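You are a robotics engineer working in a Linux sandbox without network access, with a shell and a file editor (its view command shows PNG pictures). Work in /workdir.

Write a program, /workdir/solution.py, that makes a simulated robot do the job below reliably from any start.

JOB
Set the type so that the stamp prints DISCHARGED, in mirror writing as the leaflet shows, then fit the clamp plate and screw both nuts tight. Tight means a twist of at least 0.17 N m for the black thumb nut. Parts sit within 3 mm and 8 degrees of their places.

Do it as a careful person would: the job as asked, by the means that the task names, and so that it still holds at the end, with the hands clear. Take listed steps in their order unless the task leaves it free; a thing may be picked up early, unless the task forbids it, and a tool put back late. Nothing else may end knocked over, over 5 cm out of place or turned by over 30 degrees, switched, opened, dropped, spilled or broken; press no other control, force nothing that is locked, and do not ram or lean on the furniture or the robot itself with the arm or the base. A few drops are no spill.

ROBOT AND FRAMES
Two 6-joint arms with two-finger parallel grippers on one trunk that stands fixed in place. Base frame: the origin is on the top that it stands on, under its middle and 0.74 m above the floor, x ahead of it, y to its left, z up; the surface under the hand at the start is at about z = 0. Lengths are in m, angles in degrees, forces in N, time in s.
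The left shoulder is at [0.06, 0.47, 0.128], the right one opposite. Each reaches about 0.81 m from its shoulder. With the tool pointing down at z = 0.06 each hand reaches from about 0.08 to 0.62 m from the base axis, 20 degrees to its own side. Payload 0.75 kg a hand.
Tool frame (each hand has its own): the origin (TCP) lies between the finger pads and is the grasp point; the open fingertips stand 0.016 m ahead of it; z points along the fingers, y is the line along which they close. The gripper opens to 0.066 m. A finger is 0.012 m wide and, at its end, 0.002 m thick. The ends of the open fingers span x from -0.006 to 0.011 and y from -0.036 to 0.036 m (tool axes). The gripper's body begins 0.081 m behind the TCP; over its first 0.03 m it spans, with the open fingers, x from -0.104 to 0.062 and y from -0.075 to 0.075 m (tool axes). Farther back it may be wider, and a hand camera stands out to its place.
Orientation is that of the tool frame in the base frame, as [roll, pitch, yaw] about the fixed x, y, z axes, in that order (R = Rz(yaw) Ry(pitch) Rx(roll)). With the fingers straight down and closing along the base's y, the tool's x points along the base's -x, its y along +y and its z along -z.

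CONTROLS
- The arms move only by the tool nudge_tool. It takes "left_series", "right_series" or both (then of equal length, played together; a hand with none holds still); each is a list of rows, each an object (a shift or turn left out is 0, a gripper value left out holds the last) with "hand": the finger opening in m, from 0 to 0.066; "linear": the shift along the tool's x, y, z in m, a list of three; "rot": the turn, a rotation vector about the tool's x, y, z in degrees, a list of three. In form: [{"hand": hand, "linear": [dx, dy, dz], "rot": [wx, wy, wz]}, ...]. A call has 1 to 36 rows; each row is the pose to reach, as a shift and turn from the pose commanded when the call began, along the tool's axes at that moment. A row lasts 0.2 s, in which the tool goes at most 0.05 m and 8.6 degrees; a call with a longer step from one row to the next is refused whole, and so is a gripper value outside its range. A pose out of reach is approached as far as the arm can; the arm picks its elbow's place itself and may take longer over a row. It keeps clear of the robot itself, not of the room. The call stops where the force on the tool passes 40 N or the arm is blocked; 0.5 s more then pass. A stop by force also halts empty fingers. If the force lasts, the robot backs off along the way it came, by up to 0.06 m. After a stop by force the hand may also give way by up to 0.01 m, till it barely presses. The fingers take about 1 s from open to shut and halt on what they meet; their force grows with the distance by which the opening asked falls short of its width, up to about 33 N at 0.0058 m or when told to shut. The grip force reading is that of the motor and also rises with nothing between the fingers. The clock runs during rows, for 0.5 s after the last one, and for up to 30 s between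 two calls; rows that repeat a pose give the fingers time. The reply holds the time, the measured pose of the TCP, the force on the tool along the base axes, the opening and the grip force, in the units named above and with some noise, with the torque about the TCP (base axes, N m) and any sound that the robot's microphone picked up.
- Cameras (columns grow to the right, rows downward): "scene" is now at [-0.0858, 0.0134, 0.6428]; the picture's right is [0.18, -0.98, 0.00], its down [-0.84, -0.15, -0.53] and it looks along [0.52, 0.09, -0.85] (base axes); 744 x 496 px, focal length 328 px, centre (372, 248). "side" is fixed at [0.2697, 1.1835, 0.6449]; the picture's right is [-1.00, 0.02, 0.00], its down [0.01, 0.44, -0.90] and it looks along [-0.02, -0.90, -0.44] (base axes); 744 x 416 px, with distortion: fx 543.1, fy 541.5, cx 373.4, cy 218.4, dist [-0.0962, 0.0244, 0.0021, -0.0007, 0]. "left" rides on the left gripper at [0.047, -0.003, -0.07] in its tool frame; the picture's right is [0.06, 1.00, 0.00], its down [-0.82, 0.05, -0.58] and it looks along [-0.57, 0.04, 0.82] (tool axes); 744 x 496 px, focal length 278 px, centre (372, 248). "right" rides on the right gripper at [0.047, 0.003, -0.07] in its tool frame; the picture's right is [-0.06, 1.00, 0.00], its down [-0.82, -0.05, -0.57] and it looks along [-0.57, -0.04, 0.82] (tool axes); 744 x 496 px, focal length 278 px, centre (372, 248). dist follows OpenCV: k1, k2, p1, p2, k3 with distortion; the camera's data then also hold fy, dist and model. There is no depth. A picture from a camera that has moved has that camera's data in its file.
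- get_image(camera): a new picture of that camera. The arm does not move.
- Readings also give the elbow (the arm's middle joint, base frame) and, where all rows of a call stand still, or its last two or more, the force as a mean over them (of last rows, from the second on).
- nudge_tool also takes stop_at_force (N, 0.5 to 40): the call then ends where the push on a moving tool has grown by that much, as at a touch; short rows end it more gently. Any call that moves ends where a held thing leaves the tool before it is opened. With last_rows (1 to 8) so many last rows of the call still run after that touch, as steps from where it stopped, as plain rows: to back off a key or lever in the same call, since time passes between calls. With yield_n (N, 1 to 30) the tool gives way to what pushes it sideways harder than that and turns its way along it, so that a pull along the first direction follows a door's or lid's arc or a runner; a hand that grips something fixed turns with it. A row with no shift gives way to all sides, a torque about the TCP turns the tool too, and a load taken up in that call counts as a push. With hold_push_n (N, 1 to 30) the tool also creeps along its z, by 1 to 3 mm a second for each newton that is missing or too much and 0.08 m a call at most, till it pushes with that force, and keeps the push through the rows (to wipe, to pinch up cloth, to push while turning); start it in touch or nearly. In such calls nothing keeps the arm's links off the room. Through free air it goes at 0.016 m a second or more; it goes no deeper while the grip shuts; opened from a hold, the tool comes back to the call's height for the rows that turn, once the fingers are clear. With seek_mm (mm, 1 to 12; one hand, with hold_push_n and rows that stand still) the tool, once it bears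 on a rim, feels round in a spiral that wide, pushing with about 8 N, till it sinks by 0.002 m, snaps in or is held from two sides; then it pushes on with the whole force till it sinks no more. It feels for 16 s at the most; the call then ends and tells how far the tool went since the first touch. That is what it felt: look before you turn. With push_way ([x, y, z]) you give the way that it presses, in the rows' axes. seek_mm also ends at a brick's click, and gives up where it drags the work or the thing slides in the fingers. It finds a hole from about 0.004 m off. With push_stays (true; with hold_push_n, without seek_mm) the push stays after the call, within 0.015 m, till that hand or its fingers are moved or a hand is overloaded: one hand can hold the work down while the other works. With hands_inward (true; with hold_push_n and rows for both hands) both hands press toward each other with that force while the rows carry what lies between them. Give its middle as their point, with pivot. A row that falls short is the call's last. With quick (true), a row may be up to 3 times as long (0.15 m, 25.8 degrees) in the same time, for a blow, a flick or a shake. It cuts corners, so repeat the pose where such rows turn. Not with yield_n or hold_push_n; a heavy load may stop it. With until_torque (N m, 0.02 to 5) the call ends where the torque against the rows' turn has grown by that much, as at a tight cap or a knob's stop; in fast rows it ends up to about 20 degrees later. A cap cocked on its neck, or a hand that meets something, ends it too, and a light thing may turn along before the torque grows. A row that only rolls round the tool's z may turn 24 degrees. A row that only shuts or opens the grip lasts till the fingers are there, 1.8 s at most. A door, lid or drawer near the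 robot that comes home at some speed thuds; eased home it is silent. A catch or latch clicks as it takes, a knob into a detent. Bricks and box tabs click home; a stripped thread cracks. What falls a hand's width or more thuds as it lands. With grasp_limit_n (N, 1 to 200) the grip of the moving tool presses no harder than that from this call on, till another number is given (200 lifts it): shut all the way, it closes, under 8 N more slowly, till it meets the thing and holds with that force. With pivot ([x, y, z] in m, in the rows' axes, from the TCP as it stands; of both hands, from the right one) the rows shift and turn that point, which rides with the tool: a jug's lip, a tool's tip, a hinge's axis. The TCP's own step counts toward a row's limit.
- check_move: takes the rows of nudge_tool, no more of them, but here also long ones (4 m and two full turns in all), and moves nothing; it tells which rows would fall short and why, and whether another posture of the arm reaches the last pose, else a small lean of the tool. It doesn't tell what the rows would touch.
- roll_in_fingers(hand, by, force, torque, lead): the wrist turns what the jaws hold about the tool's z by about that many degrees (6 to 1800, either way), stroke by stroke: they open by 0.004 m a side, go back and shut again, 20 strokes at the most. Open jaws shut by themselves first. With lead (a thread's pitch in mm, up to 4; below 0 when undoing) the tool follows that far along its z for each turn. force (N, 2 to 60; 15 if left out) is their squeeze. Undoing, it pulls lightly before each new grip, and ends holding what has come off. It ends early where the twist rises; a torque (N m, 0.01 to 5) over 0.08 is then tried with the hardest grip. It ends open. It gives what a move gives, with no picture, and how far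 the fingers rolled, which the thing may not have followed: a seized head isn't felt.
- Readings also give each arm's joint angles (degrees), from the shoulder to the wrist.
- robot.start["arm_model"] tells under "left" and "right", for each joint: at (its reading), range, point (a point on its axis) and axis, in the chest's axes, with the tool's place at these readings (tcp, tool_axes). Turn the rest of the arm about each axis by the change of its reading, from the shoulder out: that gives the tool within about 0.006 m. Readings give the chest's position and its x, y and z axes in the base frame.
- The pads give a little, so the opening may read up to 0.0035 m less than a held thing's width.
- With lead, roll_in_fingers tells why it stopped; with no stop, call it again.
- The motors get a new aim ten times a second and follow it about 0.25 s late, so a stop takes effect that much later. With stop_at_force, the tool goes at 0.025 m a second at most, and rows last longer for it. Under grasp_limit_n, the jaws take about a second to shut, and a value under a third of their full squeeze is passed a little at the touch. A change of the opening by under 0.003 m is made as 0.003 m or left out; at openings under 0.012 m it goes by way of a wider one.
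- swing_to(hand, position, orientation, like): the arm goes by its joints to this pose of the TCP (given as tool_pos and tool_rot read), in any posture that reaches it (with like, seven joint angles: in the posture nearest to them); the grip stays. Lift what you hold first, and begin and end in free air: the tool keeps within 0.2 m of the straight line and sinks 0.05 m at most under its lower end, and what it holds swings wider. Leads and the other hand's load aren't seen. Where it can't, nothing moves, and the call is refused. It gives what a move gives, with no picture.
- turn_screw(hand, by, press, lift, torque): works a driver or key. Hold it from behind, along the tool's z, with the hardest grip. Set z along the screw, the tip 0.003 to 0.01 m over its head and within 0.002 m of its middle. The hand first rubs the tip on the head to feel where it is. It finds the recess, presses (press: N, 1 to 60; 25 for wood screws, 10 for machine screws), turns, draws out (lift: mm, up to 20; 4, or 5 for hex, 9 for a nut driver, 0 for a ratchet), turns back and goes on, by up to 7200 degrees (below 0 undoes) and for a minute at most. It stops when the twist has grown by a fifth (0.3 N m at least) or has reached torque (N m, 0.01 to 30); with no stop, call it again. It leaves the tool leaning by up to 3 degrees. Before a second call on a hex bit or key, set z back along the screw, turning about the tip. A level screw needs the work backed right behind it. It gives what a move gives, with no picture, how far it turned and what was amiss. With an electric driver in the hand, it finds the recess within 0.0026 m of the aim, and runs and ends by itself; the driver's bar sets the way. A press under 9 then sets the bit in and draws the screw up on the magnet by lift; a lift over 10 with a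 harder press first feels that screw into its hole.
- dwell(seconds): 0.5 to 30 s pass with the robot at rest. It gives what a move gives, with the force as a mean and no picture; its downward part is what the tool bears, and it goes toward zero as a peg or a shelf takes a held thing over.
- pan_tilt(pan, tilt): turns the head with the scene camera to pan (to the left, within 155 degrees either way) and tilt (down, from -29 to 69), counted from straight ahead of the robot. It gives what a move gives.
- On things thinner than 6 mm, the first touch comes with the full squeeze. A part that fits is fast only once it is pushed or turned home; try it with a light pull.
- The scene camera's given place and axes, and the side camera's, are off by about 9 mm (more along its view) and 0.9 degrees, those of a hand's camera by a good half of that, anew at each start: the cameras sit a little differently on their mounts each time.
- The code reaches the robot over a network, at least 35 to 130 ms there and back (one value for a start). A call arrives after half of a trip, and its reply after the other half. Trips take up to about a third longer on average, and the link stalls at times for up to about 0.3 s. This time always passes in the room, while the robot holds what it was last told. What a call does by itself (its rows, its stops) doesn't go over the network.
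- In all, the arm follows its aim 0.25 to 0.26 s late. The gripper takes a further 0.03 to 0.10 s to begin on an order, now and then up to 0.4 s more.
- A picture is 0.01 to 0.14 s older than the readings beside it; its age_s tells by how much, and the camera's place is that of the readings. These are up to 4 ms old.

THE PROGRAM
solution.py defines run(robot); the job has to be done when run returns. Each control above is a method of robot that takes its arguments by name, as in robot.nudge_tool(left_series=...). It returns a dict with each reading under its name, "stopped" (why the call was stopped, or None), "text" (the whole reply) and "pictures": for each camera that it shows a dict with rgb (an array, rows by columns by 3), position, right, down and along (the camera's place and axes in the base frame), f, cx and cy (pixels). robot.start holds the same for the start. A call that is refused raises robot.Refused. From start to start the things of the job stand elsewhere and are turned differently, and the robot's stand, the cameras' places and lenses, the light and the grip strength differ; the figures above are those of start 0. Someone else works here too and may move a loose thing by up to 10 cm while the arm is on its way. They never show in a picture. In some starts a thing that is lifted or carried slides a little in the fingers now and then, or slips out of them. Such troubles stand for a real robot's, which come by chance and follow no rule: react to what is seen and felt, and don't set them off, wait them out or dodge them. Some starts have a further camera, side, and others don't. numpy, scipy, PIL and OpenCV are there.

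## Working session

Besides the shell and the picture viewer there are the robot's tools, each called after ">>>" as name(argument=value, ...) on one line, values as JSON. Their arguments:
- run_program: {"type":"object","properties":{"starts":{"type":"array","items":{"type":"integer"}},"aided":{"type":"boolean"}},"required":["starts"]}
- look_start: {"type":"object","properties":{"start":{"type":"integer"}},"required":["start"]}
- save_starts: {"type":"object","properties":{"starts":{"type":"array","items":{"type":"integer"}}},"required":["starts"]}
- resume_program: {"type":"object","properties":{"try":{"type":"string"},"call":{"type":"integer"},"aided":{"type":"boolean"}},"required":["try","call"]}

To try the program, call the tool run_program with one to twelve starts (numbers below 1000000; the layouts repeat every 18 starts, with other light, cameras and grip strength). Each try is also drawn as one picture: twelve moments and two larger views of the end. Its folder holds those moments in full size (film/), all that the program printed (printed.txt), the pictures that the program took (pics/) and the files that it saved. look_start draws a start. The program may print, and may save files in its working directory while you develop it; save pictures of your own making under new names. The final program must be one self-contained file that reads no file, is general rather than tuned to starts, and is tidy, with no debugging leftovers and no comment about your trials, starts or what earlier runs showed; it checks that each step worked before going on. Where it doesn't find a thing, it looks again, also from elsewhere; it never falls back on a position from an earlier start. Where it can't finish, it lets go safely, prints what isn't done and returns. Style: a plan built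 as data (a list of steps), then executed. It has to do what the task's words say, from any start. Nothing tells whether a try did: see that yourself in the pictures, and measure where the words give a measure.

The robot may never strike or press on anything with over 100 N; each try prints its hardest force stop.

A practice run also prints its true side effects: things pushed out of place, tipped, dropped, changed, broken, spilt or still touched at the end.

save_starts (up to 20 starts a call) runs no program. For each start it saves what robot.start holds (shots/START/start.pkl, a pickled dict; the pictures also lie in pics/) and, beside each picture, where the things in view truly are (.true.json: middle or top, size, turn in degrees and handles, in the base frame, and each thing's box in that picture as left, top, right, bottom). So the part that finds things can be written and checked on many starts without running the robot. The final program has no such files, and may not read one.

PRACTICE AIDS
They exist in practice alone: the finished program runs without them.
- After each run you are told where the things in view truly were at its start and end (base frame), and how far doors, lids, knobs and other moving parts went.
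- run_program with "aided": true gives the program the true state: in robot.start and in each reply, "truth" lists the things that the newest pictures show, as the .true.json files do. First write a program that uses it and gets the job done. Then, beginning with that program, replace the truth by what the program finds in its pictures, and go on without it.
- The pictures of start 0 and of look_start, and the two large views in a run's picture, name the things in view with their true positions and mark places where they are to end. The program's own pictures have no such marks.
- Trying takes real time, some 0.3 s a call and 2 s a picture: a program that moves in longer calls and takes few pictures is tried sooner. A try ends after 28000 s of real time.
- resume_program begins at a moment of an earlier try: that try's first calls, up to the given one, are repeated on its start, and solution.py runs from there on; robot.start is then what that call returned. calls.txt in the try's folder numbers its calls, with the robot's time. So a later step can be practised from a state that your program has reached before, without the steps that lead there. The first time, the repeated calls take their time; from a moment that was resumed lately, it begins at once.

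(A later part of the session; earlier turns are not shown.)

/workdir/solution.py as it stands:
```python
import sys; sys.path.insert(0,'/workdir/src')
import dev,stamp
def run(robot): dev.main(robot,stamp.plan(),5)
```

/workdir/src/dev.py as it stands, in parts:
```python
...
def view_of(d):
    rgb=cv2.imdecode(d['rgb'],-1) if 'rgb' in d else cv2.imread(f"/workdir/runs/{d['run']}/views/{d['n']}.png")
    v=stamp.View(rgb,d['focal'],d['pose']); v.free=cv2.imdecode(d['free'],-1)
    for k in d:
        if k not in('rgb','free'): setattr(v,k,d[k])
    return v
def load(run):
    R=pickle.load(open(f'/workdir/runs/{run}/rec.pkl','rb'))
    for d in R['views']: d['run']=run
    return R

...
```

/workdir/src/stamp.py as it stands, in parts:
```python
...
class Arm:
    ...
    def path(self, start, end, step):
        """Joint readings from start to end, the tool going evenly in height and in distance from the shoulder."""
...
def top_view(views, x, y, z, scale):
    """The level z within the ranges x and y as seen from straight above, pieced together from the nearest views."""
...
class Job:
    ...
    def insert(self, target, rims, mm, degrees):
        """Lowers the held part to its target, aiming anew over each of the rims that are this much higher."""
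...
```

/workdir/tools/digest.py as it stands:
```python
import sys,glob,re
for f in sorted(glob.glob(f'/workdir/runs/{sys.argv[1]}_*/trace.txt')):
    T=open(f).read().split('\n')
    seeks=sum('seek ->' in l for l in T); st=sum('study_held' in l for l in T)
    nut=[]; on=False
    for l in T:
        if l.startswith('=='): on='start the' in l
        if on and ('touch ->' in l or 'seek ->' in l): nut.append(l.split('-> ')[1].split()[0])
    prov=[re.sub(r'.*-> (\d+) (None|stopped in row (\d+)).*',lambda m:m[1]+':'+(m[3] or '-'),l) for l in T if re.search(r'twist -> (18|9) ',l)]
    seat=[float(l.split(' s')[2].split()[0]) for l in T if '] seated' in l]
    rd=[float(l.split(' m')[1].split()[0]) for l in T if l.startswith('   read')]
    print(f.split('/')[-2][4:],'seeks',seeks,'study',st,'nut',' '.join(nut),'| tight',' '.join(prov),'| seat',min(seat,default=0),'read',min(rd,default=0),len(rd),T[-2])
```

```bash
cd /workdir && sed -n 281,521p parts/f_job.py; cat parts/g_run.py; cat tools/build.py; cat src/dev.py
```

```text
        fits = [(*grip.measure(solid, views, guess, 1.2, 1.2, 3.0), bonus) for guess, bonus in guesses]
        grip.held, part.score, _ = max(fits, key=lambda found: found[1] + found[2])

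    def hover(self, pose, height, doubt=False):
        """Brings the held part this high over a pose. Gives a view from there."""
        grip, arm = self.grip, self.grip.arm
        for attempt in range(3):
            if attempt or doubt:
                self.study_held()
            tool = grip.tool_for(pose)
            if (arm.solve(tool, margin=0) is None or arm.over(tool) is None
                    or clearance(tool, grip.width, self.others(grip.part)) < -4):
                break
            if norm(arm.tool[:3, 3] - tool[:3, 3]) > height + 10:
                arm.travel(shift(z=height + 22) @ tool)
                arm.synchronise()
                if not self.still_held(self.look_at_held()):
                    continue
            arm.move(shift(z=height) @ grip.tool_for(pose), step=5)
            view = self.look_at_held()
            if self.still_held(view):
                return view
        raise Failed(f"a {grip.part.kind} has turned in the fingers")

    def let_go(self):
        """Opens the jaws and lifts them clear."""
        grip, arm = self.grip, self.grip.arm
        arm.relax()
        grip.part.pose = arm.tool @ grip.held
        arm.grip(grip.opening)
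        self.grip = None
        arm.move(shift(z=45) @ arm.tool, step=8)

    def put_down(self, pose):
        """Leaves the held part in this pose, and looks at it there."""
        grip, arm, part = self.grip, self.grip.arm, self.grip.part
        self.hover(pose, 10)
        arm.touch(grip.tool_for(pose)[2, 3])
        self.let_go()
        part.pose = shift(*(part.middle - part.at(pose).middle) * (1, 1, 0)) @ pose
        if part.kind == "slug" and part.upright and not part.letter:
            x, y, _ = part.middle
            views = [view for yaw in (-90, 0) for view in self.look_down(x, y, 105, (yaw, yaw + 45))]
            seen = upright_slug(views, x, y, pose[2, 3], reach=9)
            if not (seen and seen.letter):
                raise Failed("a slug's letter cannot be read")
            part.pose, part.letter = seen.pose, seen.letter
        else:
            self.see_resting(part, [self.look(arm)])

    def see_holder(self, view):
        """The holder's pose as this view shows it, in the arm's reckoning: it has a little play in its cradle."""
        if view.score < 0.3:
            raise Failed("the board is not where it was")
        holder, score, _ = fit([(HOLDER, view.without(self.parts))], np.eye(4),
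                               spread((0.5, 0.5, 0.2), (0.1, 0.1, 0.2)), FINE)
        return self.away.tool @ inv(view.tool) @ (holder if score > 0.4 else np.eye(4))

    def aim_at(self, target, height, doubt=False):
        """The tool pose that has the held part at a pose on the holder, by one picture of both from this height."""
        return self.see_holder(self.hover(target, height, doubt)) @ target @ inv(self.grip.held)

    def insert(self, target, rims, mm, degrees):
        """Lowers the held part to its target, aiming anew over each of the rims that are this much higher."""
        grip, arm = self.grip, self.grip.arm
        for attempt, aside in enumerate(SECOND_TRIES):
            goal = shift(*aside) @ self.aim_at(target, rims[0] + 4, doubt=attempt == 4)
            for rim in rims:
                arm.settle(shift(z=rim + 2.5) @ goal, mm, degrees, point=grip.held[:3, 3])
                if arm.sink(goal[2, 3] + rim - 3.7) > 2 and attempt % 2:
                    arm.seek(2, 8)
                if arm.tool[2, 3] > goal[2, 3] + rim - 1.7:
                    break
            else:
                if arm.sink(goal[2, 3] - 1) < 5:
                    return
            arm.move(shift(z=rims[0] + 4) @ goal, step=3)
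        raise Failed(f"a {grip.part.kind} does not go into its place")

    def see_seated(self, part, seat, views):
        """Whether the views show a part in its seat."""
        seen = fit_resting(part.at(seat), views, 0.7, 2)
        return seen.score > 0.33 and norm(seen.middle - part.at(seat).middle) < 2.5

    def stroke(self, arm, sign, squeeze, degrees, step, torque):
        """Takes the nut on a stud and turns it on. Gives whether it resisted with this torque."""
        pose = round_nut(sign)
        pose = pose @ turn(z=-degrees / 2 - arm.roll(arm.solve(pose)))
        if norm(arm.tool[:3, 3] - pose[:3, 3]) > 10:
            self.use(arm).travel(shift(z=30) @ pose, opening=NUT_OPENING)
            arm.settle(shift(z=22) @ pose, mm=(1, 1, 2), degrees=2, tries=4)
            if arm.sink(pose[2, 3]) > 4:
                raise Failed("the fingers do not get down round a nut")
        arm.twist(-degrees / 2)
        if arm.adrift:
            arm.synchronise()
        pose[:3, 3] = apply(self.see_holder(self.look(arm)), pose[:3, 3])
        arm.settle(pose, mm=(0.6, 0.6, 1.5), degrees=(1, 1, 5), tries=5)
        if abs(arm.grip(0, grasp_limit_n=squeeze) - NUT_WIDTH) > 3:
            raise Failed("a nut is not on its stud")
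        stopped = arm.twist(degrees / 2, step, until_torque=torque)
        arm.grip(NUT_OPENING, grasp_limit_n=200)
        return "torque" in (stopped or "")

    # the steps

    def loose(self, kind):
        return [part for part in self.parts if part.kind == kind and not part.fitted]

    def set_letter(self, index):
        letter, slot = WORD[index], slot_pose(index)
        if sum(part.fitted for part in self.parts) > index:
            return
        for part in sorted(self.loose("slug"), key=lambda part: -part.middle[1]):
            missing = not any(other.letter == letter for other in self.loose("slug"))
            if part.middle[2] > 60 or (missing and not part.letter):
                self.fetch(part, [])
        slugs = [part for part in self.loose("slug") if part.letter == letter]
        if not slugs:
            raise Failed(f"no slug with {letter} is to be seen")
        slug = slugs[0]
        target = self.fetch(slug, same_letter(slot, letter))
        self.insert(target, [SLOT_RIM - SLOT_FLOOR], (0.35, 0.45, 1.2), 1.0)
        self.let_go()
        if not self.see_seated(slug, target, [self.look(self.away)]):
            raise Failed(f"the {letter} does not sit in its slot")
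        slug.pose, slug.fitted = target, True

    def first_misprint(self):
        """The first slot that does not show its letter the right way up, or None."""
        unread = list(range(len(WORD)))
        for x, z, yaw in ((0, 155, -90), (-25, 170, -45), (20, 185, -110)):
            views = [view for y in (-45, 0, 45) for view in self.look_down(x, y, z, (yaw, yaw + 25))]
            for index in list(unread):
                slot = slot_pose(index)
                pose, letter, match, _ = read_letter(views, *slot[:2, 3], SLOT_FLOOR + LETTER_Z)
                turned = wrap(heading(pose), 180 if letter in SYMMETRIC else 360)
                if match > 0.56 and letter == WORD[index] and abs(turned) < 10 and norm((pose - slot)[:2, 3]) < 2.6:
                    unread.remove(index)
            if not unread:
                return None
        return unread[0]

    def check_type(self):
        """Reads the type. From a wrong slot on, it is taken out and set again."""
        for index in range(len(WORD)):
            self.set_letter(index)
        first = self.first_misprint()
        if first is not None:
            for part in self.parts:
                part.fitted = part.fitted and part.middle[1] < slot_pose(first - 0.5)[1, 3]
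            raise Failed(f"letter {first + 1} does not read as it should")

    def fit_plate(self):
        plates = self.loose("plate")
        if not plates:
            raise Failed("the plate is not to be seen")
        seat = shift(z=COLLAR_TOP)
        target = self.fetch(plates[0], [seat, seat @ turn(z=180)])
        self.insert(target, [SLOT_FLOOR + 28.2 - COLLAR_TOP, STUD_TOP - COLLAR_TOP], (0.4, 0.35, 1.2), (0.5, 0.4, 0.2))
        self.let_go()
        if not self.see_seated(plates[0], target, [self.look(self.away)]):
            raise Failed("the plate does not sit on its collars")
        plates[0].pose, plates[0].fitted = target, True

    def nut_on(self, sign):
        return next((part for part in self.parts if part.kind == "nut" and part.fitted and sign * part.middle[1] > 0), None)

    def start_nut(self, sign):
        """Sets a nut on its stud and gives it the first turn."""
        if self.nut_on(sign):
            return
        nuts = sorted(self.loose("nut"), key=lambda nut: -sign * nut.middle[1])
        if not nuts:
            raise Failed("no nut is to be seen")
        nut = nuts[0]
        target = self.fetch(nut, [shift(0, sign * STUD_Y, STUD_TOP) @ turn(z=yaw) for yaw in range(0, 360, 20)])
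        grip, arm = self.grip, self.grip.arm
        for attempt, aside in enumerate(SECOND_TRIES):
            goal = shift(*aside) @ self.aim_at(target, 6, doubt=attempt == 4)
            arm.settle(shift(z=2.5) @ goal, (0.4, 0.4, 1.2), 1.0, point=grip.held[:3, 3])
            above = arm.touch(goal[2, 3])
            if above < -1.3 or (above < 2.5 and arm.seek(2.5, 8) and arm.touch(goal[2, 3] - 2) < 2.5):
                break
            arm.move(shift(z=6) @ goal, step=3)
        else:
            raise Failed("a nut does not go onto its stud")
        nut.pose, nut.fitted, self.grip = nut_seat(sign), True, None
        arm.twist(150, until_torque=0.1)
        arm.relax()
        arm.grip(NUT_OPENING)

    def tighten_nut(self, sign):
        """Runs a nut down till it bears, tightens it, and tries it once more."""
        self.start_nut(sign)
        arm = min(self.arms.values(), key=lambda arm: (not arm.reaches(round_nut(sign)), arm is not self.away))
        for _ in range(14):
            if self.stroke(arm, sign, *RUNNING):
                self.stroke(arm, sign, *TIGHTENING)
                self.stroke(arm, sign, *TIGHTENING)
                if self.stroke(arm, sign, *PROVING):
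                    break
        else:
            raise Failed("a nut does not get tight")
        arm.move(shift(z=45) @ arm.tool, step=8)
        if not self.see_seated(self.nut_on(sign), nut_seat(sign), [self.look(arm)]):
            raise Failed("a nut does not bear on the plate")

    def lay_aside(self):
        """Puts down the part that is still held."""
        grip, arm, part = self.grip, self.grip.arm, self.grip.part
        arm.move(shift(z=max(0, 135 - arm.tool[2, 3])) @ arm.tool, step=10)
        if part.kind == "plate":
            poses = (pose for pose in (PLATE_HOME, PLATE_HOME @ turn(z=180)) if arm.reaches(grip.tool_for(pose)))
        else:
            rests = [rest @ turn(z=flip) for kind, rest, _ in RESTS if kind == part.kind for flip in (0, 180)]
            poses = (self.spot_for(grip, rest, lambda pose: True, [arm], 30) for rest in [np.eye(4)] + rests)
        pose = next((pose for pose in poses if pose is not None), None)
        if pose is not None:
            self.put_down(pose)

    def let_be(self):
        """Leaves the working hand empty and clear of everything."""
        arm = self.away
        if arm is None:
            return
        if self.grip and abs(arm.opening - self.grip.width) < 4:
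            self.lay_aside()
        self.grip = None
        arm.grip(arm.opening + 10, grasp_limit_n=200)
        arm.move(shift(z=45 * (arm.tool[2, 3] < 130)) @ arm.tool, step=10)

    def recover(self):
        """Starts afresh after a trouble: with an empty hand and a new look at everything."""
        self.let_be()
        if self.surveys and not self.survey():
            self.park()
            self.clear_view()
            for side in SIDES:
                self.calibrate(side)
            self.survey()


def plan():
    """The job as a list of (what it does, method, arguments)."""
    return [("find the board", Job.clear_view, ()),
            *[(f"calibrate the {side} arm", Job.calibrate, (side,)) for side in SIDES],
            ("find the parts", Job.survey, ()),
            *[(f"set letter {index + 1}, {letter}", Job.set_letter, (index,)) for index, letter in enumerate(WORD)],
            ("check the type", Job.check_type, ()),
            ("fit the clamp plate", Job.fit_plate, ()),
            ("start the right nut", Job.start_nut, (-1,)),
            ("tighten the right nut", Job.tighten_nut, (-1,)),
            ("start the left nut", Job.start_nut, (1,)),
            ("tighten the left nut", Job.tighten_nut, (1,)),
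            ("take the hands clear", Job.park, ())]


def attempt(job, name, *actions):
    """Whether the actions went through. A trouble is printed."""
    try:
        for action in actions:
            action()
        return True
    except (Failed, job.robot.Refused) as trouble:
        print(f"{name}: {trouble}")
        return False


def execute(job, steps, attempts=7):
    for number, (name, method, arguments) in enumerate(steps):
        step = functools.partial(method, job, *arguments)
        if not (attempt(job, name, step) or any(attempt(job, name, job.recover, step) for _ in range(attempts - 1))):
            any(attempt(job, "let go", job.let_be, job.park) for _ in range(3))
            print("Not done:", "; ".join(name for name, _, _ in steps[number:]))
            return


def run(robot):
    execute(Job(robot), plan())
import glob,sys
src=''.join(open(f).read() for f in sorted(glob.glob('/workdir/parts/*.py')))
open('/workdir/src/stamp.py','w').write(src)
if 'final' in sys.argv: open('/workdir/solution.py','w').write(src)
import os,resource,pickle,time,sys,traceback,cv2,numpy as np
import stamp
np.set_printoptions(precision=2,suppress=True,linewidth=190)
class Rec:
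    def __init__(s,robot):
        s._r=robot; s.start=robot.start; s.Refused=robot.Refused; s.n=0; s.log=[]; s.truth={}; s.views={}; s.tag=''
    def __getattr__(s,name):
        f=getattr(s._r,name)
        def call(**kw):
            s.n+=1
            r=f(**kw)
            if name=='get_image': s.last_truth=r.get('truth')
            s.log.append((s.n,name,{k:v for k,v in kw.items() if 'series' not in k},{k:v for k,v in r.items() if k not in('pictures','truth')}))
            return r
        return call
REC=None
_snap=stamp.Arm.snap
def meta(v):
    d={k:x for k,x in v.__dict__.items() if k not in('gradient','edge_maps','layers','rgb','free')}
    d['free']=cv2.imencode('.png',v.free)[1]; return d
def snap(a):
    v=_snap(a); v.side=a.side; v.n=a.robot.n; v.tag=a.robot.tag; v.truth=a.robot.last_truth
    os.makedirs('views',exist_ok=True); cv2.imwrite(f'views/{v.n}.png',v.rgb,[cv2.IMWRITE_PNG_COMPRESSION,1])
    a.robot.views[v.n]=meta(v); return v
stamp.Arm.snap=snap
_place=stamp.Arm.place
def place(a,v,*x,**k):
    r=_place(a,v,*x,**k); job=a.robot.job; v.mount=a.mount
    v.grip=job.grip and (job.grip.part.kind,job.grip.part.letter,job.grip.held)
    a.robot.views[v.n]=meta(v); return r
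stamp.Arm.place=place
def dump(rec,**extra):
    pickle.dump(dict(views=list(rec.views.values()),log=rec.log,**extra),open('rec.pkl','wb'))
def view_of(d):
    rgb=cv2.imdecode(d['rgb'],-1) if 'rgb' in d else cv2.imread(f"/workdir/runs/{d['run']}/views/{d['n']}.png")
    v=stamp.View(rgb,d['focal'],d['pose']); v.free=cv2.imdecode(d['free'],-1)
    for k in d:
        if k not in('rgb','free'): setattr(v,k,d[k])
    return v
def load(run):
    R=pickle.load(open(f'/workdir/runs/{run}/rec.pkl','rb'))
    for d in R['views']: d['run']=run
    return R

def truths(R):
    out={}
    for th in [d['truth'] for d in R['views']]+[R['scene']['truth']]:
        for t in th or []:
            if 'slug' in t['name'] or 'nut' in t['name']:
                p=np.array(t['centre'])*1e3-R['H']; n=t['name'].split()[1].upper() if 'slug' in t['name'] else 'nut'
                if abs(p[1])<500: out[n,round(p[0]/8),round(p[1]/8)]=(n,p,t['yaw']+90,t['tilt'])
    L=[]
    for o in out.values():
        if all(np.linalg.norm(o[1]-l[1])>5 for l in L): L.append(o)
    return L

# ---- tracing
def brief(x):
    if isinstance(x,stamp.Part): return f"<{x.kind} {x.letter} {x.middle.round(1)} hd{stamp.heading(x.pose):.0f} ln{stamp.lean(x.pose):.0f} s{x.score:.2f}>"
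    if isinstance(x,stamp.Grip): return f"<grip {x.arm.side} ax{x.axis} op{x.opening} {brief(x.part)} held {tw(x.held)}>"
    if isinstance(x,stamp.Arm): return x.side
    if isinstance(x,stamp.View): return f"<view n{x.n} s{getattr(x,'score',0):.2f}>"
    if isinstance(x,np.ndarray) and x.shape==(4,4): return f"P{x[:3,3].round(1)}h{stamp.heading(x):.0f}l{stamp.lean(x):.0f}"
    if isinstance(x,(list,tuple)): return '['+' '.join(brief(y) for y in x)+']'
    if isinstance(x,(float,np.floating)): return f'{x:.2f}'
    return str(x)[:60]
def tw(p):
    t=stamp.log6(p); return np.r_[t[:3],np.degrees(t[3:])].round(1)
DEPTH=[0]
import builtins
def print(*a,**k):
    with open('trace.txt','a') as f: builtins.print(*a,file=f)
def loud(*a):
    print('!!',*a); builtins.print(*a)
stamp.print=loud
def trace(cls,name,after=None,before=True):
    f=getattr(cls,name)
    def g(s,*a,**k):
        rob=s.robot; t0=time.process_time()
        if before: print(' '*DEPTH[0]+f"[{rob.n}] {name} "+' '.join(brief(x) for x in a))
        DEPTH[0]+=1; old=rob.tag; rob.tag=name
        try: r=f(s,*a,**k)
        finally: DEPTH[0]-=1; rob.tag=old
        if after: print(' '*DEPTH[0]+f"[{rob.n}] {name} -> {after(s,r,*a)}"+(f" cpu{time.process_time()-t0:.0f}" if time.process_time()-t0>3 else ''))
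        return r
    g.__name__=name; setattr(cls,name,g)
def instrument():
    J=stamp.Job; A=stamp.Arm
    trace(J,'calibrate',lambda s,r,side:f"off {np.degrees(s.arms[side].offsets).round(1)} n{len(s.arms[side].sightings)}",False)
    trace(J,'survey',lambda s,r:'\n    '+'\n    '.join(brief(p) for p in s.parts if not p.fitted),False)
    pass
    trace(J,'fetch',lambda s,r,*a:brief(r)); trace(J,'take',lambda s,r,g:f'{tw(g.held)} s{g.part.score:.2f}'); trace(J,'put_down'); trace(J,'recover')
    trace(J,'see_resting',lambda s,r,p,v:brief(p)+brief(v[-1]),False)
    hd=lambda s:f"{tw(s.grip.held)} s{s.grip.part.score:.2f} w{s.grip.arm.opening:.1f} "
    trace(J,'still_held',lambda s,r,v:f"{r} "+hd(s)+brief(v),False); trace(J,'study_held',lambda s,r:hd(s),False)
    trace(A,'seek',lambda s,r,*a:f"{r} {s.tool[:3,3].round(1)} "+str([v for k,v in s.reply.items() if 'since' in k])+(s.reply['stopped'] or '')[28:60],False)
    trace(A,'twist',lambda s,r,*a:f"{a[0]:.0f} {r and r[:60]} j7 {np.degrees(s.q[5]):.1f} Mz{s.reply[s.side+'_moment'][2]} F{s.force.round(1)} {s.tool[:3,3].round(1)} w{s.opening:.1f}",False)
    trace(J,'see_holder',lambda s,r,v:f'{tw(r)} {brief(v)}',False)
    trace(A,'lower',lambda s,r,*a:f"{r:.1f} {'STOP' if s.reply['stopped'] else ''} F{s.force.round(1)} err{(s.tool[:3,3]-a[0][:3,3]).round(1)}",False)
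    trace(A,'settle',lambda s,r,*a:f"{r} {tw(inv(a[0])@s.tool)}",False)
    _ss=J.see_seated
    def ss(s,part,seat,views):
        seen=stamp.fit_resting(part.at(seat),views,0.7,2); r=_ss(s,part,seat,views)
        print(' '*DEPTH[0]+f"[{s.robot.n}] seated {r} s{seen.score:.2f} {tw(inv(seat)@seen.pose)}"); return r
    J.see_seated=ss
    trace(A,'touch',lambda s,r,*a:f"{r:.1f}",False)
    _rl=stamp.read_letter
    def rl(views,x,y,z,*a):
        r=_rl(views,x,y,z,*a)
        if sys._getframe(1).f_code.co_name=='first_misprint': print(f"   read {r[1]} m{r[2]:.2f} l{r[3]:.2f} hd{stamp.heading(r[0]):.0f} {(r[0][:2,3]-(x,y)).round(1)}")
        return r
    stamp.read_letter=rl
    trace(A,'allows',lambda s,r,*a:r,False)
    for n in ('check_type','fit_plate','start_nut','tighten_nut','check_all'):
        if hasattr(J,n): trace(J,n,lambda s,r,*a:'ok')
from numpy.linalg import inv,norm
def state(job):
    d={k:v for k,v in job.__dict__.items() if k!='robot'}; return d
_play=stamp.Arm.play
def play(a,aims,*x,**k):
    q0=a.q; aim0=a.aim; r=_play(a,aims,*x,**k)
    a.robot.plays.append((a.robot.n,a.side,a.robot.tag,q0,aim0,aims[-1],a.q,len(aims),r,a.lag.copy())); return r
stamp.Arm.play=play
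def save_state(job):
    rob=job.robot; job.robot=None
    for a in job.arms.values(): a.robot=None; a.finger_sightings=[]; a.reply={k:v for k,v in a.reply.items() if k not in('pictures','truth')}
    pickle.dump(job,open(f'state_{rob.n}.pkl','wb'))
    job.robot=rob
    for a in job.arms.values(): a.robot=rob
def main(robot,steps=None,attempts=None,resume=None):
    instrument(); rob=Rec(robot); rob.plays=[]
    if resume:
        job=pickle.load(open('/workdir/runs/%s/state_%d.pkl'%resume,'rb')); job.robot=rob; rob.n=resume[1]
        for a in job.arms.values(): a.robot=rob
        for p in job.parts: p.solid=stamp.SOLIDS[p.kind]
    else: job=stamp.Job(rob)
    rob.job=job
    def saving(name,f):
        def g(job,*a):
            if job.surveys: save_state(job); print(f"== [{rob.n}] {name} t={max(a.reply['t'] for a in job.arms.values()):.0f}")
            return f(job,*a)
        return g
    steps=[(n,saving(n,getattr(stamp.Job,f.__name__)),a) for n,f,a in (steps or stamp.plan())]
    try: stamp.execute(job,steps,**({'attempts':attempts} if attempts else {}))
    except Exception: loud(traceback.format_exc()[-900:])
    finally: dump(rob,plays=rob.plays); save_state(job); print('cpu',round(time.process_time()),'rss',resource.getrusage(0).ru_maxrss//1024)
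```

>>> run_program(starts=[107,109,111,112,114,116])

```text
start 107: the program ran to its end; ended at 1187 s after 634 calls; force stops 0; side effects: none; picture: runs/030_start107/film.png
truly, at the start (base frame, m): letter d slug middle [0.228, -0.27, 0.025], turned -76.0 degrees; letter i slug middle [0.139, 0.255, 0.025], turned -34.0 degrees; letter s slug middle [0.362, -0.301, 0.025], turned -92.0 degrees; letter c slug middle [0.231, 0.255, 0.025], turned 155.0 degrees; letter h slug middle [0.293, 0.012, 0.025], turned -148.0 degrees; letter a slug middle [0.389, -0.272, 0.025], turned 122.0 degrees; letter r slug middle [0.333, 0.297, 0.025], turned 40.0 degrees; letter g slug middle [0.291, -0.134, 0.025], turned 11.0 degrees; letter e slug middle [0.235, 0.327, 0.006], turned 81.0 degrees; letter d slug middle [0.213, -0.311, 0.025], turned 134.0 degrees; brass clamp plate middle [0.345, -0.025, 0.021], turned -90.0 degrees; black thumb nut middle [0.253, 0.123, 0.016], turned 113.0 degrees; black thumb nut middle [0.34, -0.244, 0.016], turned -112.0 degrees; letter n slug middle [0.28, -0.205, 0.025], turned -90.0 degrees; stamp holder middle [0.235, -0.025, 0.053], turned -90.0 degrees; stamp leaflet middle [0.495, -0.025, 0.133], turned -90.0 degrees
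truly, at the end (base frame, m): letter d slug middle [0.235, 0.036, 0.087], turned -90.0 degrees; letter i slug middle [0.234, -0.072, 0.087], turned -90.0 degrees; letter s slug middle [0.235, -0.058, 0.087], turned -90.0 degrees; letter c slug middle [0.235, -0.045, 0.087], turned -90.0 degrees; letter h slug middle [0.235, -0.031, 0.087], turned -90.0 degrees; letter a slug middle [0.235, -0.018, 0.087], turned -90.0 degrees; letter r slug middle [0.234, -0.004, 0.087], turned -90.0 degrees; letter g slug middle [0.235, 0.009, 0.087], turned -90.0 degrees; letter e slug middle [0.235, 0.023, 0.087], turned -90.0 degrees; letter d slug middle [0.235, -0.085, 0.087], turned -90.0 degrees; brass clamp plate middle [0.234, -0.024, 0.084], turned -90.0 degrees; black thumb nut middle [0.235, 0.074, 0.093], turned -79.0 degrees; black thumb nut middle [0.235, -0.122, 0.093], turned -173.0 degrees; letter n slug middle [0.28, -0.205, 0.025], turned -90.0 degrees; letter t slug middle [0.18, 0.155, 0.025], turned -90.0 degrees

start 109: the program ran to its end; ended at 1413 s after 781 calls; force stops 0; side effects: none; picture: runs/030_start109/film.png
truly, at the start (base frame, m): letter d slug middle [0.337, -0.27, 0.025], turned 136.0 degrees; letter i slug middle [0.209, 0.335, 0.01], turned -7.0 degrees; letter s slug middle [0.337, -0.323, 0.025], turned -105.0 degrees; letter c slug middle [0.141, 0.343, 0.006], turned -130.0 degrees; letter h slug middle [0.226, 0.122, 0.025], turned -45.0 degrees; letter a slug middle [0.423, -0.285, 0.006], turned 170.0 degrees; letter r slug middle [0.335, 0.229, 0.025], turned 125.0 degrees; letter g slug middle [0.187, -0.006, 0.025], turned 87.0 degrees; letter e slug middle [0.335, 0.303, 0.025], turned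 -85.0 degrees; letter d slug middle [0.354, -0.35, 0.025], turned 98.0 degrees; brass clamp plate middle [0.345, -0.025, 0.021], turned -90.0 degrees; black thumb nut middle [0.347, 0.118, 0.016], turned -168.0 degrees; black thumb nut middle [0.287, -0.12, 0.016], turned 48.0 degrees; stamp holder middle [0.235, -0.025, 0.053], turned -90.0 degrees; letter n slug middle [0.28, -0.205, 0.025], turned -90.0 degrees; stamp board middle [0.255, -0.025, 0.032], turned -90.0 degrees
truly, at the end (base frame, m): letter d slug middle [0.235, -0.086, 0.087], turned -90.0 degrees; letter i slug middle [0.235, -0.073, 0.087], turned -90.0 degrees; letter s slug middle [0.235, -0.059, 0.087], turned 90.0 degrees; letter c slug middle [0.235, -0.046, 0.087], turned -90.0 degrees; letter h slug middle [0.235, -0.032, 0.087], turned -90.0 degrees; letter a slug middle [0.235, -0.019, 0.087], turned -90.0 degrees; letter r slug middle [0.235, -0.005, 0.087], turned -90.0 degrees; letter g slug middle [0.235, 0.008, 0.087], turned -90.0 degrees; letter e slug middle [0.235, 0.022, 0.087], turned -90.0 degrees; letter d slug middle [0.235, 0.035, 0.087], turned -90.0 degrees; brass clamp plate middle [0.234, -0.026, 0.084], turned -90.0 degrees; black thumb nut middle [0.235, 0.072, 0.093], turned 80.0 degrees; black thumb nut middle [0.235, -0.124, 0.093], turned 78.0 degrees; letter n slug middle [0.28, -0.205, 0.025], turned -90.0 degrees; letter t slug middle [0.18, 0.155, 0.025], turned -90.0 degrees

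start 111: the program ran to its end; ended at 1120 s after 591 calls; force stops 0; side effects: none; picture: runs/030_start111/film.png
truly, at the start (base frame, m): letter d slug middle [0.333, -0.331, 0.025], turned 39.0 degrees; letter i slug middle [0.332, 0.241, 0.025], turned -12.0 degrees; letter s slug middle [0.381, -0.321, 0.025], turned 125.0 degrees; letter c slug middle [0.344, 0.299, 0.025], turned 40.0 degrees; letter h slug middle [0.313, 0.119, 0.025], turned 76.0 degrees; letter a slug middle [0.364, -0.255, 0.025], turned -145.0 degrees; letter r slug middle [0.246, 0.265, 0.025], turned -70.0 degrees; letter g slug middle [0.29, -0.053, 0.025], turned -17.0 degrees; letter e slug middle [0.21, 0.294, 0.025], turned 50.0 degrees; letter d slug middle [0.317, -0.269, 0.025], turned -91.0 degrees; brass clamp plate middle [0.345, -0.025, 0.021], turned -90.0 degrees; black thumb nut middle [0.169, 0.036, 0.016], turned 69.0 degrees; black thumb nut middle [0.321, -0.171, 0.016], turned 142.0 degrees; letter n slug middle [0.28, -0.205, 0.025], turned -90.0 degrees; stamp holder middle [0.235, -0.025, 0.053], turned -90.0 degrees; stamp leaflet middle [0.495, -0.025, 0.133], turned -90.0 degrees
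truly, at the end (base frame, m): letter d slug middle [0.235, -0.085, 0.087], turned -90.0 degrees; letter i slug middle [0.235, -0.072, 0.087], turned -91.0 degrees; letter s slug middle [0.235, -0.058, 0.087], turned 90.0 degrees; letter c slug middle [0.235, -0.045, 0.087], turned -90.0 degrees; letter h slug middle [0.235, -0.031, 0.087], turned -90.0 degrees; letter a slug middle [0.235, -0.018, 0.087], turned -91.0 degrees; letter r slug middle [0.235, -0.005, 0.087], turned -90.0 degrees; letter g slug middle [0.235, 0.009, 0.087], turned -90.0 degrees; letter e slug middle [0.235, 0.022, 0.087], turned -90.0 degrees; letter d slug middle [0.235, 0.036, 0.087], turned -90.0 degrees; brass clamp plate middle [0.235, -0.025, 0.084], turned -90.0 degrees; black thumb nut middle [0.235, 0.073, 0.093], turned -36.0 degrees; black thumb nut middle [0.235, -0.123, 0.093], turned 171.0 degrees; letter n slug middle [0.28, -0.205, 0.025], turned -90.0 degrees; letter t slug middle [0.18, 0.155, 0.025], turned -90.0 degrees

start 112: the program ran to its end; ended at 1334 s after 774 calls; force stops 0; side effects: none; picture: runs/030_start112/film.png
truly, at the start (base frame, m): letter d slug middle [0.432, -0.203, 0.025], turned -160.0 degrees; letter i slug middle [0.459, 0.329, 0.025], turned 18.0 degrees; letter s slug middle [0.436, -0.29, 0.01], turned -173.0 degrees; letter c slug middle [0.251, 0.403, 0.025], turned 135.0 degrees; letter h slug middle [0.449, 0.209, 0.025], turned 116.0 degrees; letter a slug middle [0.408, -0.148, 0.025], turned -80.0 degrees; letter r slug middle [0.524, 0.35, 0.006], turned -84.0 degrees; letter g slug middle [0.42, -0.074, 0.025], turned 52.0 degrees; letter e slug middle [0.337, 0.347, 0.025], turned 147.0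 degrees; letter d slug middle [0.199, -0.288, 0.006], turned 96.0 degrees; brass clamp plate middle [0.445, 0.075, 0.021], turned -90.0 degrees; black thumb nut middle [0.39, -0.003, 0.016], turned -96.0 degrees; black thumb nut middle [0.337, -0.108, 0.016], turned -112.0 degrees; stamp holder middle [0.335, 0.075, 0.053], turned -90.0 degrees; letter n slug middle [0.38, -0.105, 0.025], turned -90.0 degrees; letter t slug middle [0.28, 0.255, 0.025], turned -90.0 degrees
truly, at the end (base frame, m): letter d slug middle [0.335, 0.014, 0.087], turned -90.0 degrees; letter i slug middle [0.335, 0.028, 0.087], turned -91.0 degrees; letter s slug middle [0.335, 0.041, 0.087], turned -90.0 degrees; letter c slug middle [0.335, 0.055, 0.087], turned -90.0 degrees; letter h slug middle [0.335, 0.068, 0.087], turned 90.0 degrees; letter a slug middle [0.335, 0.082, 0.087], turned -90.0 degrees; letter r slug middle [0.335, 0.096, 0.087], turned -90.0 degrees; letter g slug middle [0.335, 0.109, 0.087], turned -90.0 degrees; letter e slug middle [0.335, 0.122, 0.087], turned -90.0 degrees; letter d slug middle [0.335, 0.136, 0.087], turned -90.0 degrees; brass clamp plate middle [0.335, 0.076, 0.084], turned -90.0 degrees; black thumb nut middle [0.335, 0.173, 0.093], turned 174.0 degrees; black thumb nut middle [0.335, -0.023, 0.093], turned -80.0 degrees; letter t slug middle [0.28, 0.255, 0.025], turned -90.0 degrees; seal press leaflet middle [0.569, -0.809, 0.398], turned -90.0 degrees; letter n slug middle [0.38, -0.105, 0.025], turned -90.0 degrees

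start 114: the program ran to its end; ended at 1177 s after 627 calls; force stops 0; side effects: none; picture: runs/030_start114/film.png
truly, at the start (base frame, m): letter d slug middle [0.183, -0.284, 0.025], turned -7.0 degrees; letter i slug middle [0.251, 0.29, 0.025], turned 89.0 degrees; letter s slug middle [0.235, -0.261, 0.025], turned 116.0 degrees; letter c slug middle [0.358, 0.218, 0.025], turned -4.0 degrees; letter h slug middle [0.288, -0.024, 0.025], turned 149.0 degrees; letter a slug middle [0.37, -0.304, 0.025], turned -121.0 degrees; letter r slug middle [0.409, 0.277, 0.006], turned 146.0 degrees; letter g slug middle [0.181, -0.071, 0.025], turned 75.0 degrees; letter e slug middle [0.325, 0.294, 0.025], turned 62.0 degrees; letter d slug middle [0.387, -0.27, 0.025], turned -73.0 degrees; brass clamp plate middle [0.345, -0.025, 0.021], turned -90.0 degrees; black thumb nut middle [0.173, 0.12, 0.016], turned -91.0 degrees; black thumb nut middle [0.286, -0.166, 0.016], turned 27.0 degrees; letter n slug middle [0.28, -0.205, 0.025], turned -90.0 degrees; stamp holder middle [0.235, -0.025, 0.053], turned -90.0 degrees; stamp leaflet middle [0.495, -0.025, 0.133], turned -90.0 degrees
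truly, at the end (base frame, m): letter d slug middle [0.235, 0.036, 0.087], turned -90.0 degrees; letter i slug middle [0.235, -0.072, 0.087], turned 90.0 degrees; letter s slug middle [0.235, -0.058, 0.087], turned 90.0 degrees; letter c slug middle [0.235, -0.045, 0.087], turned -90.0 degrees; letter h slug middle [0.235, -0.032, 0.087], turned -90.0 degrees; letter a slug middle [0.235, -0.018, 0.087], turned -90.0 degrees; letter r slug middle [0.235, -0.005, 0.087], turned -90.0 degrees; letter g slug middle [0.235, 0.009, 0.087], turned -90.0 degrees; letter e slug middle [0.235, 0.022, 0.087], turned -90.0 degrees; letter d slug middle [0.235, -0.085, 0.087], turned -90.0 degrees; brass clamp plate middle [0.236, -0.025, 0.084], turned -90.0 degrees; black thumb nut middle [0.235, 0.073, 0.093], turned 77.0 degrees; black thumb nut middle [0.235, -0.123, 0.093], turned 62.0 degrees; letter n slug middle [0.28, -0.205, 0.025], turned -90.0 degrees; letter t slug middle [0.18, 0.155, 0.025], turned -90.0 degrees

start 116: the program ran to its end; ended at 1489 s after 796 calls; force stops 0; side effects: none; picture: runs/030_start116/film.png
truly, at the start (base frame, m): letter d slug middle [0.406, -0.253, 0.01], turned 163.0 degrees; letter i slug middle [0.244, 0.325, 0.006], turned -59.0 degrees; letter s slug middle [0.322, -0.278, 0.025], turned -165.0 degrees; letter c slug middle [0.177, 0.296, 0.016], turned -104.0 degrees; letter h slug middle [0.261, 0.125, 0.025], turned -105.0 degrees; letter a slug middle [0.353, -0.293, 0.025], turned 24.0 degrees; letter r slug middle [0.34, 0.229, 0.025], turned 34.0 degrees; letter g slug middle [0.336, -0.16, 0.025], turned -124.0 degrees; letter e slug middle [0.249, 0.201, 0.025], turned -34.0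 degrees; letter d slug middle [0.229, -0.272, 0.025], turned -91.0 degrees; brass clamp plate middle [0.345, -0.025, 0.021], turned -90.0 degrees; black thumb nut middle [0.159, 0.09, 0.016], turned -117.0 degrees; black thumb nut middle [0.297, -0.023, 0.016], turned -153.0 degrees; letter n slug middle [0.28, -0.205, 0.025], turned -90.0 degrees; stamp holder middle [0.235, -0.025, 0.053], turned -90.0 degrees; letter t slug middle [0.18, 0.155, 0.025], turned -90.0 degrees
truly, at the end (base frame, m): letter d slug middle [0.235, 0.035, 0.087], turned -90.0 degrees; letter i slug middle [0.235, -0.073, 0.087], turned -90.0 degrees; letter s slug middle [0.235, -0.059, 0.087], turned 90.0 degrees; letter c slug middle [0.235, -0.046, 0.087], turned -90.0 degrees; letter h slug middle [0.235, -0.032, 0.087], turned 90.0 degrees; letter a slug middle [0.235, -0.019, 0.087], turned -90.0 degrees; letter r slug middle [0.235, -0.005, 0.087], turned -90.0 degrees; letter g slug middle [0.235, 0.008, 0.087], turned -90.0 degrees; letter e slug middle [0.235, 0.022, 0.087], turned -90.0 degrees; letter d slug middle [0.235, -0.086, 0.087], turned -90.0 degrees; brass clamp plate middle [0.235, -0.026, 0.084], turned -90.0 degrees; black thumb nut middle [0.235, 0.073, 0.093], turned 151.0 degrees; black thumb nut middle [0.235, -0.123, 0.093], turned 54.0 degrees; letter n slug middle [0.28, -0.205, 0.025], turned -90.0 degrees; letter t slug middle [0.18, 0.155, 0.025], turned -90.0 degrees
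```

```bash
cd /workdir && OMP_NUM_THREADS=1 python tools/digest.py 030 | cut -c1-260; cat runs/030_*/printed.txt
```

```text
start107 seeks 0 study 2 nut -2.3 -2.5 | tight 18:10 18:10 9:4 18:8 18:11 9:4 | seat 0.42 read 0.63 10 cpu 73 rss 458
start109 seeks 1 study 0 nut -2.1 -2.6 | tight 18:19 18:9 9:5 18:12 18:13 9:5 | seat 0.53 read 0.67 10 cpu 76 rss 469
start111 seeks 1 study 0 nut -2.4 -1.7 | tight 18:18 18:- 9:3 18:13 18:3 9:3 | seat 0.51 read 0.6 10 cpu 67 rss 449
start112 seeks 0 study 0 nut -2.5 0.6 -1.9 | tight 18:- 18:9 9:4 18:- 18:12 9:6 | seat 0.48 read 0.73 10 cpu 76 rss 449
start114 seeks 1 study 0 nut -2.1 -1.6 | tight 18:18 18:6 9:3 18:14 18:4 9:18 | seat 0.46 read 0.64 10 cpu 68 rss 469
start116 seeks 0 study 3 nut -1.8 -2.2 | tight 18:12 18:14 9:13 18:12 18:- 9:8 | seat 0.52 read 0.65 10 cpu 83 rss 469
```

View /workdir/runs/030_start116/film.png

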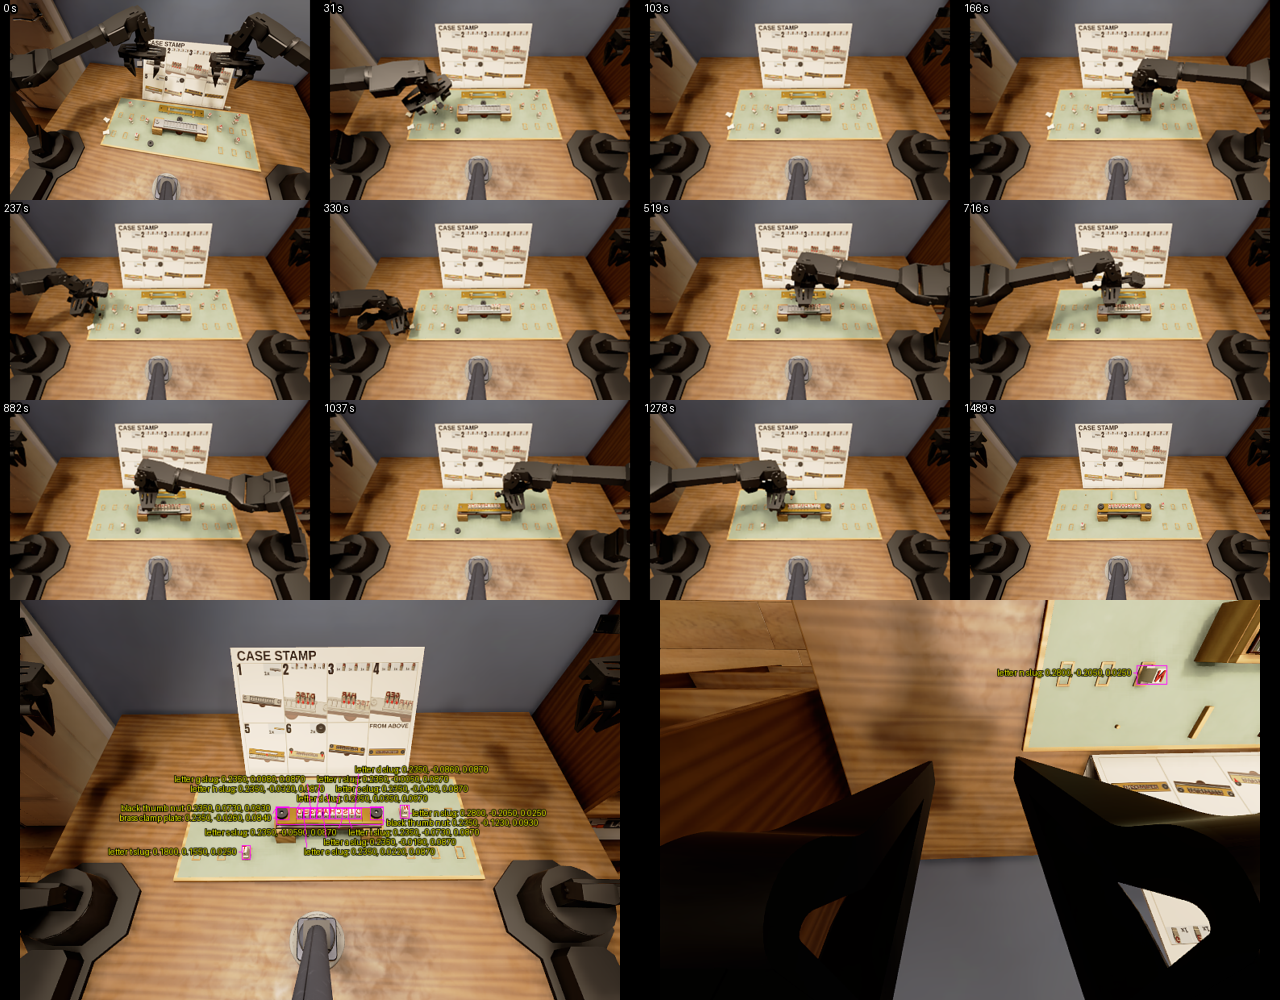

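```bash
cd /workdir && cat > /tmp/sym.py <<'E'
import sys; sys.path.insert(0,'src')
import dev,stamp,cv2,numpy as np
rows=[]
for run in ('030_start107','030_start114','030_start116','030_start112'):
    R=dev.load(run)
    vs=[dev.view_of(d) for d in R['views'] if d['tag']=='check_type']
    top=stamp.top_view(vs,(-14,14),(-72,72),101,8)
    im=np.clip(top.rgb,0,255).astype(np.uint8)
    im=np.rot90(im,1).copy()
    cv2.putText(im,run,(4,16),0,0.55,(0,90,255),2)
    rows.append(im[...,::-1])
cv2.imwrite('v/sym.png',np.vstack(rows))
E
OMP_NUM_THREADS=1 python /tmp/sym.py
```

```text
(no output)
```

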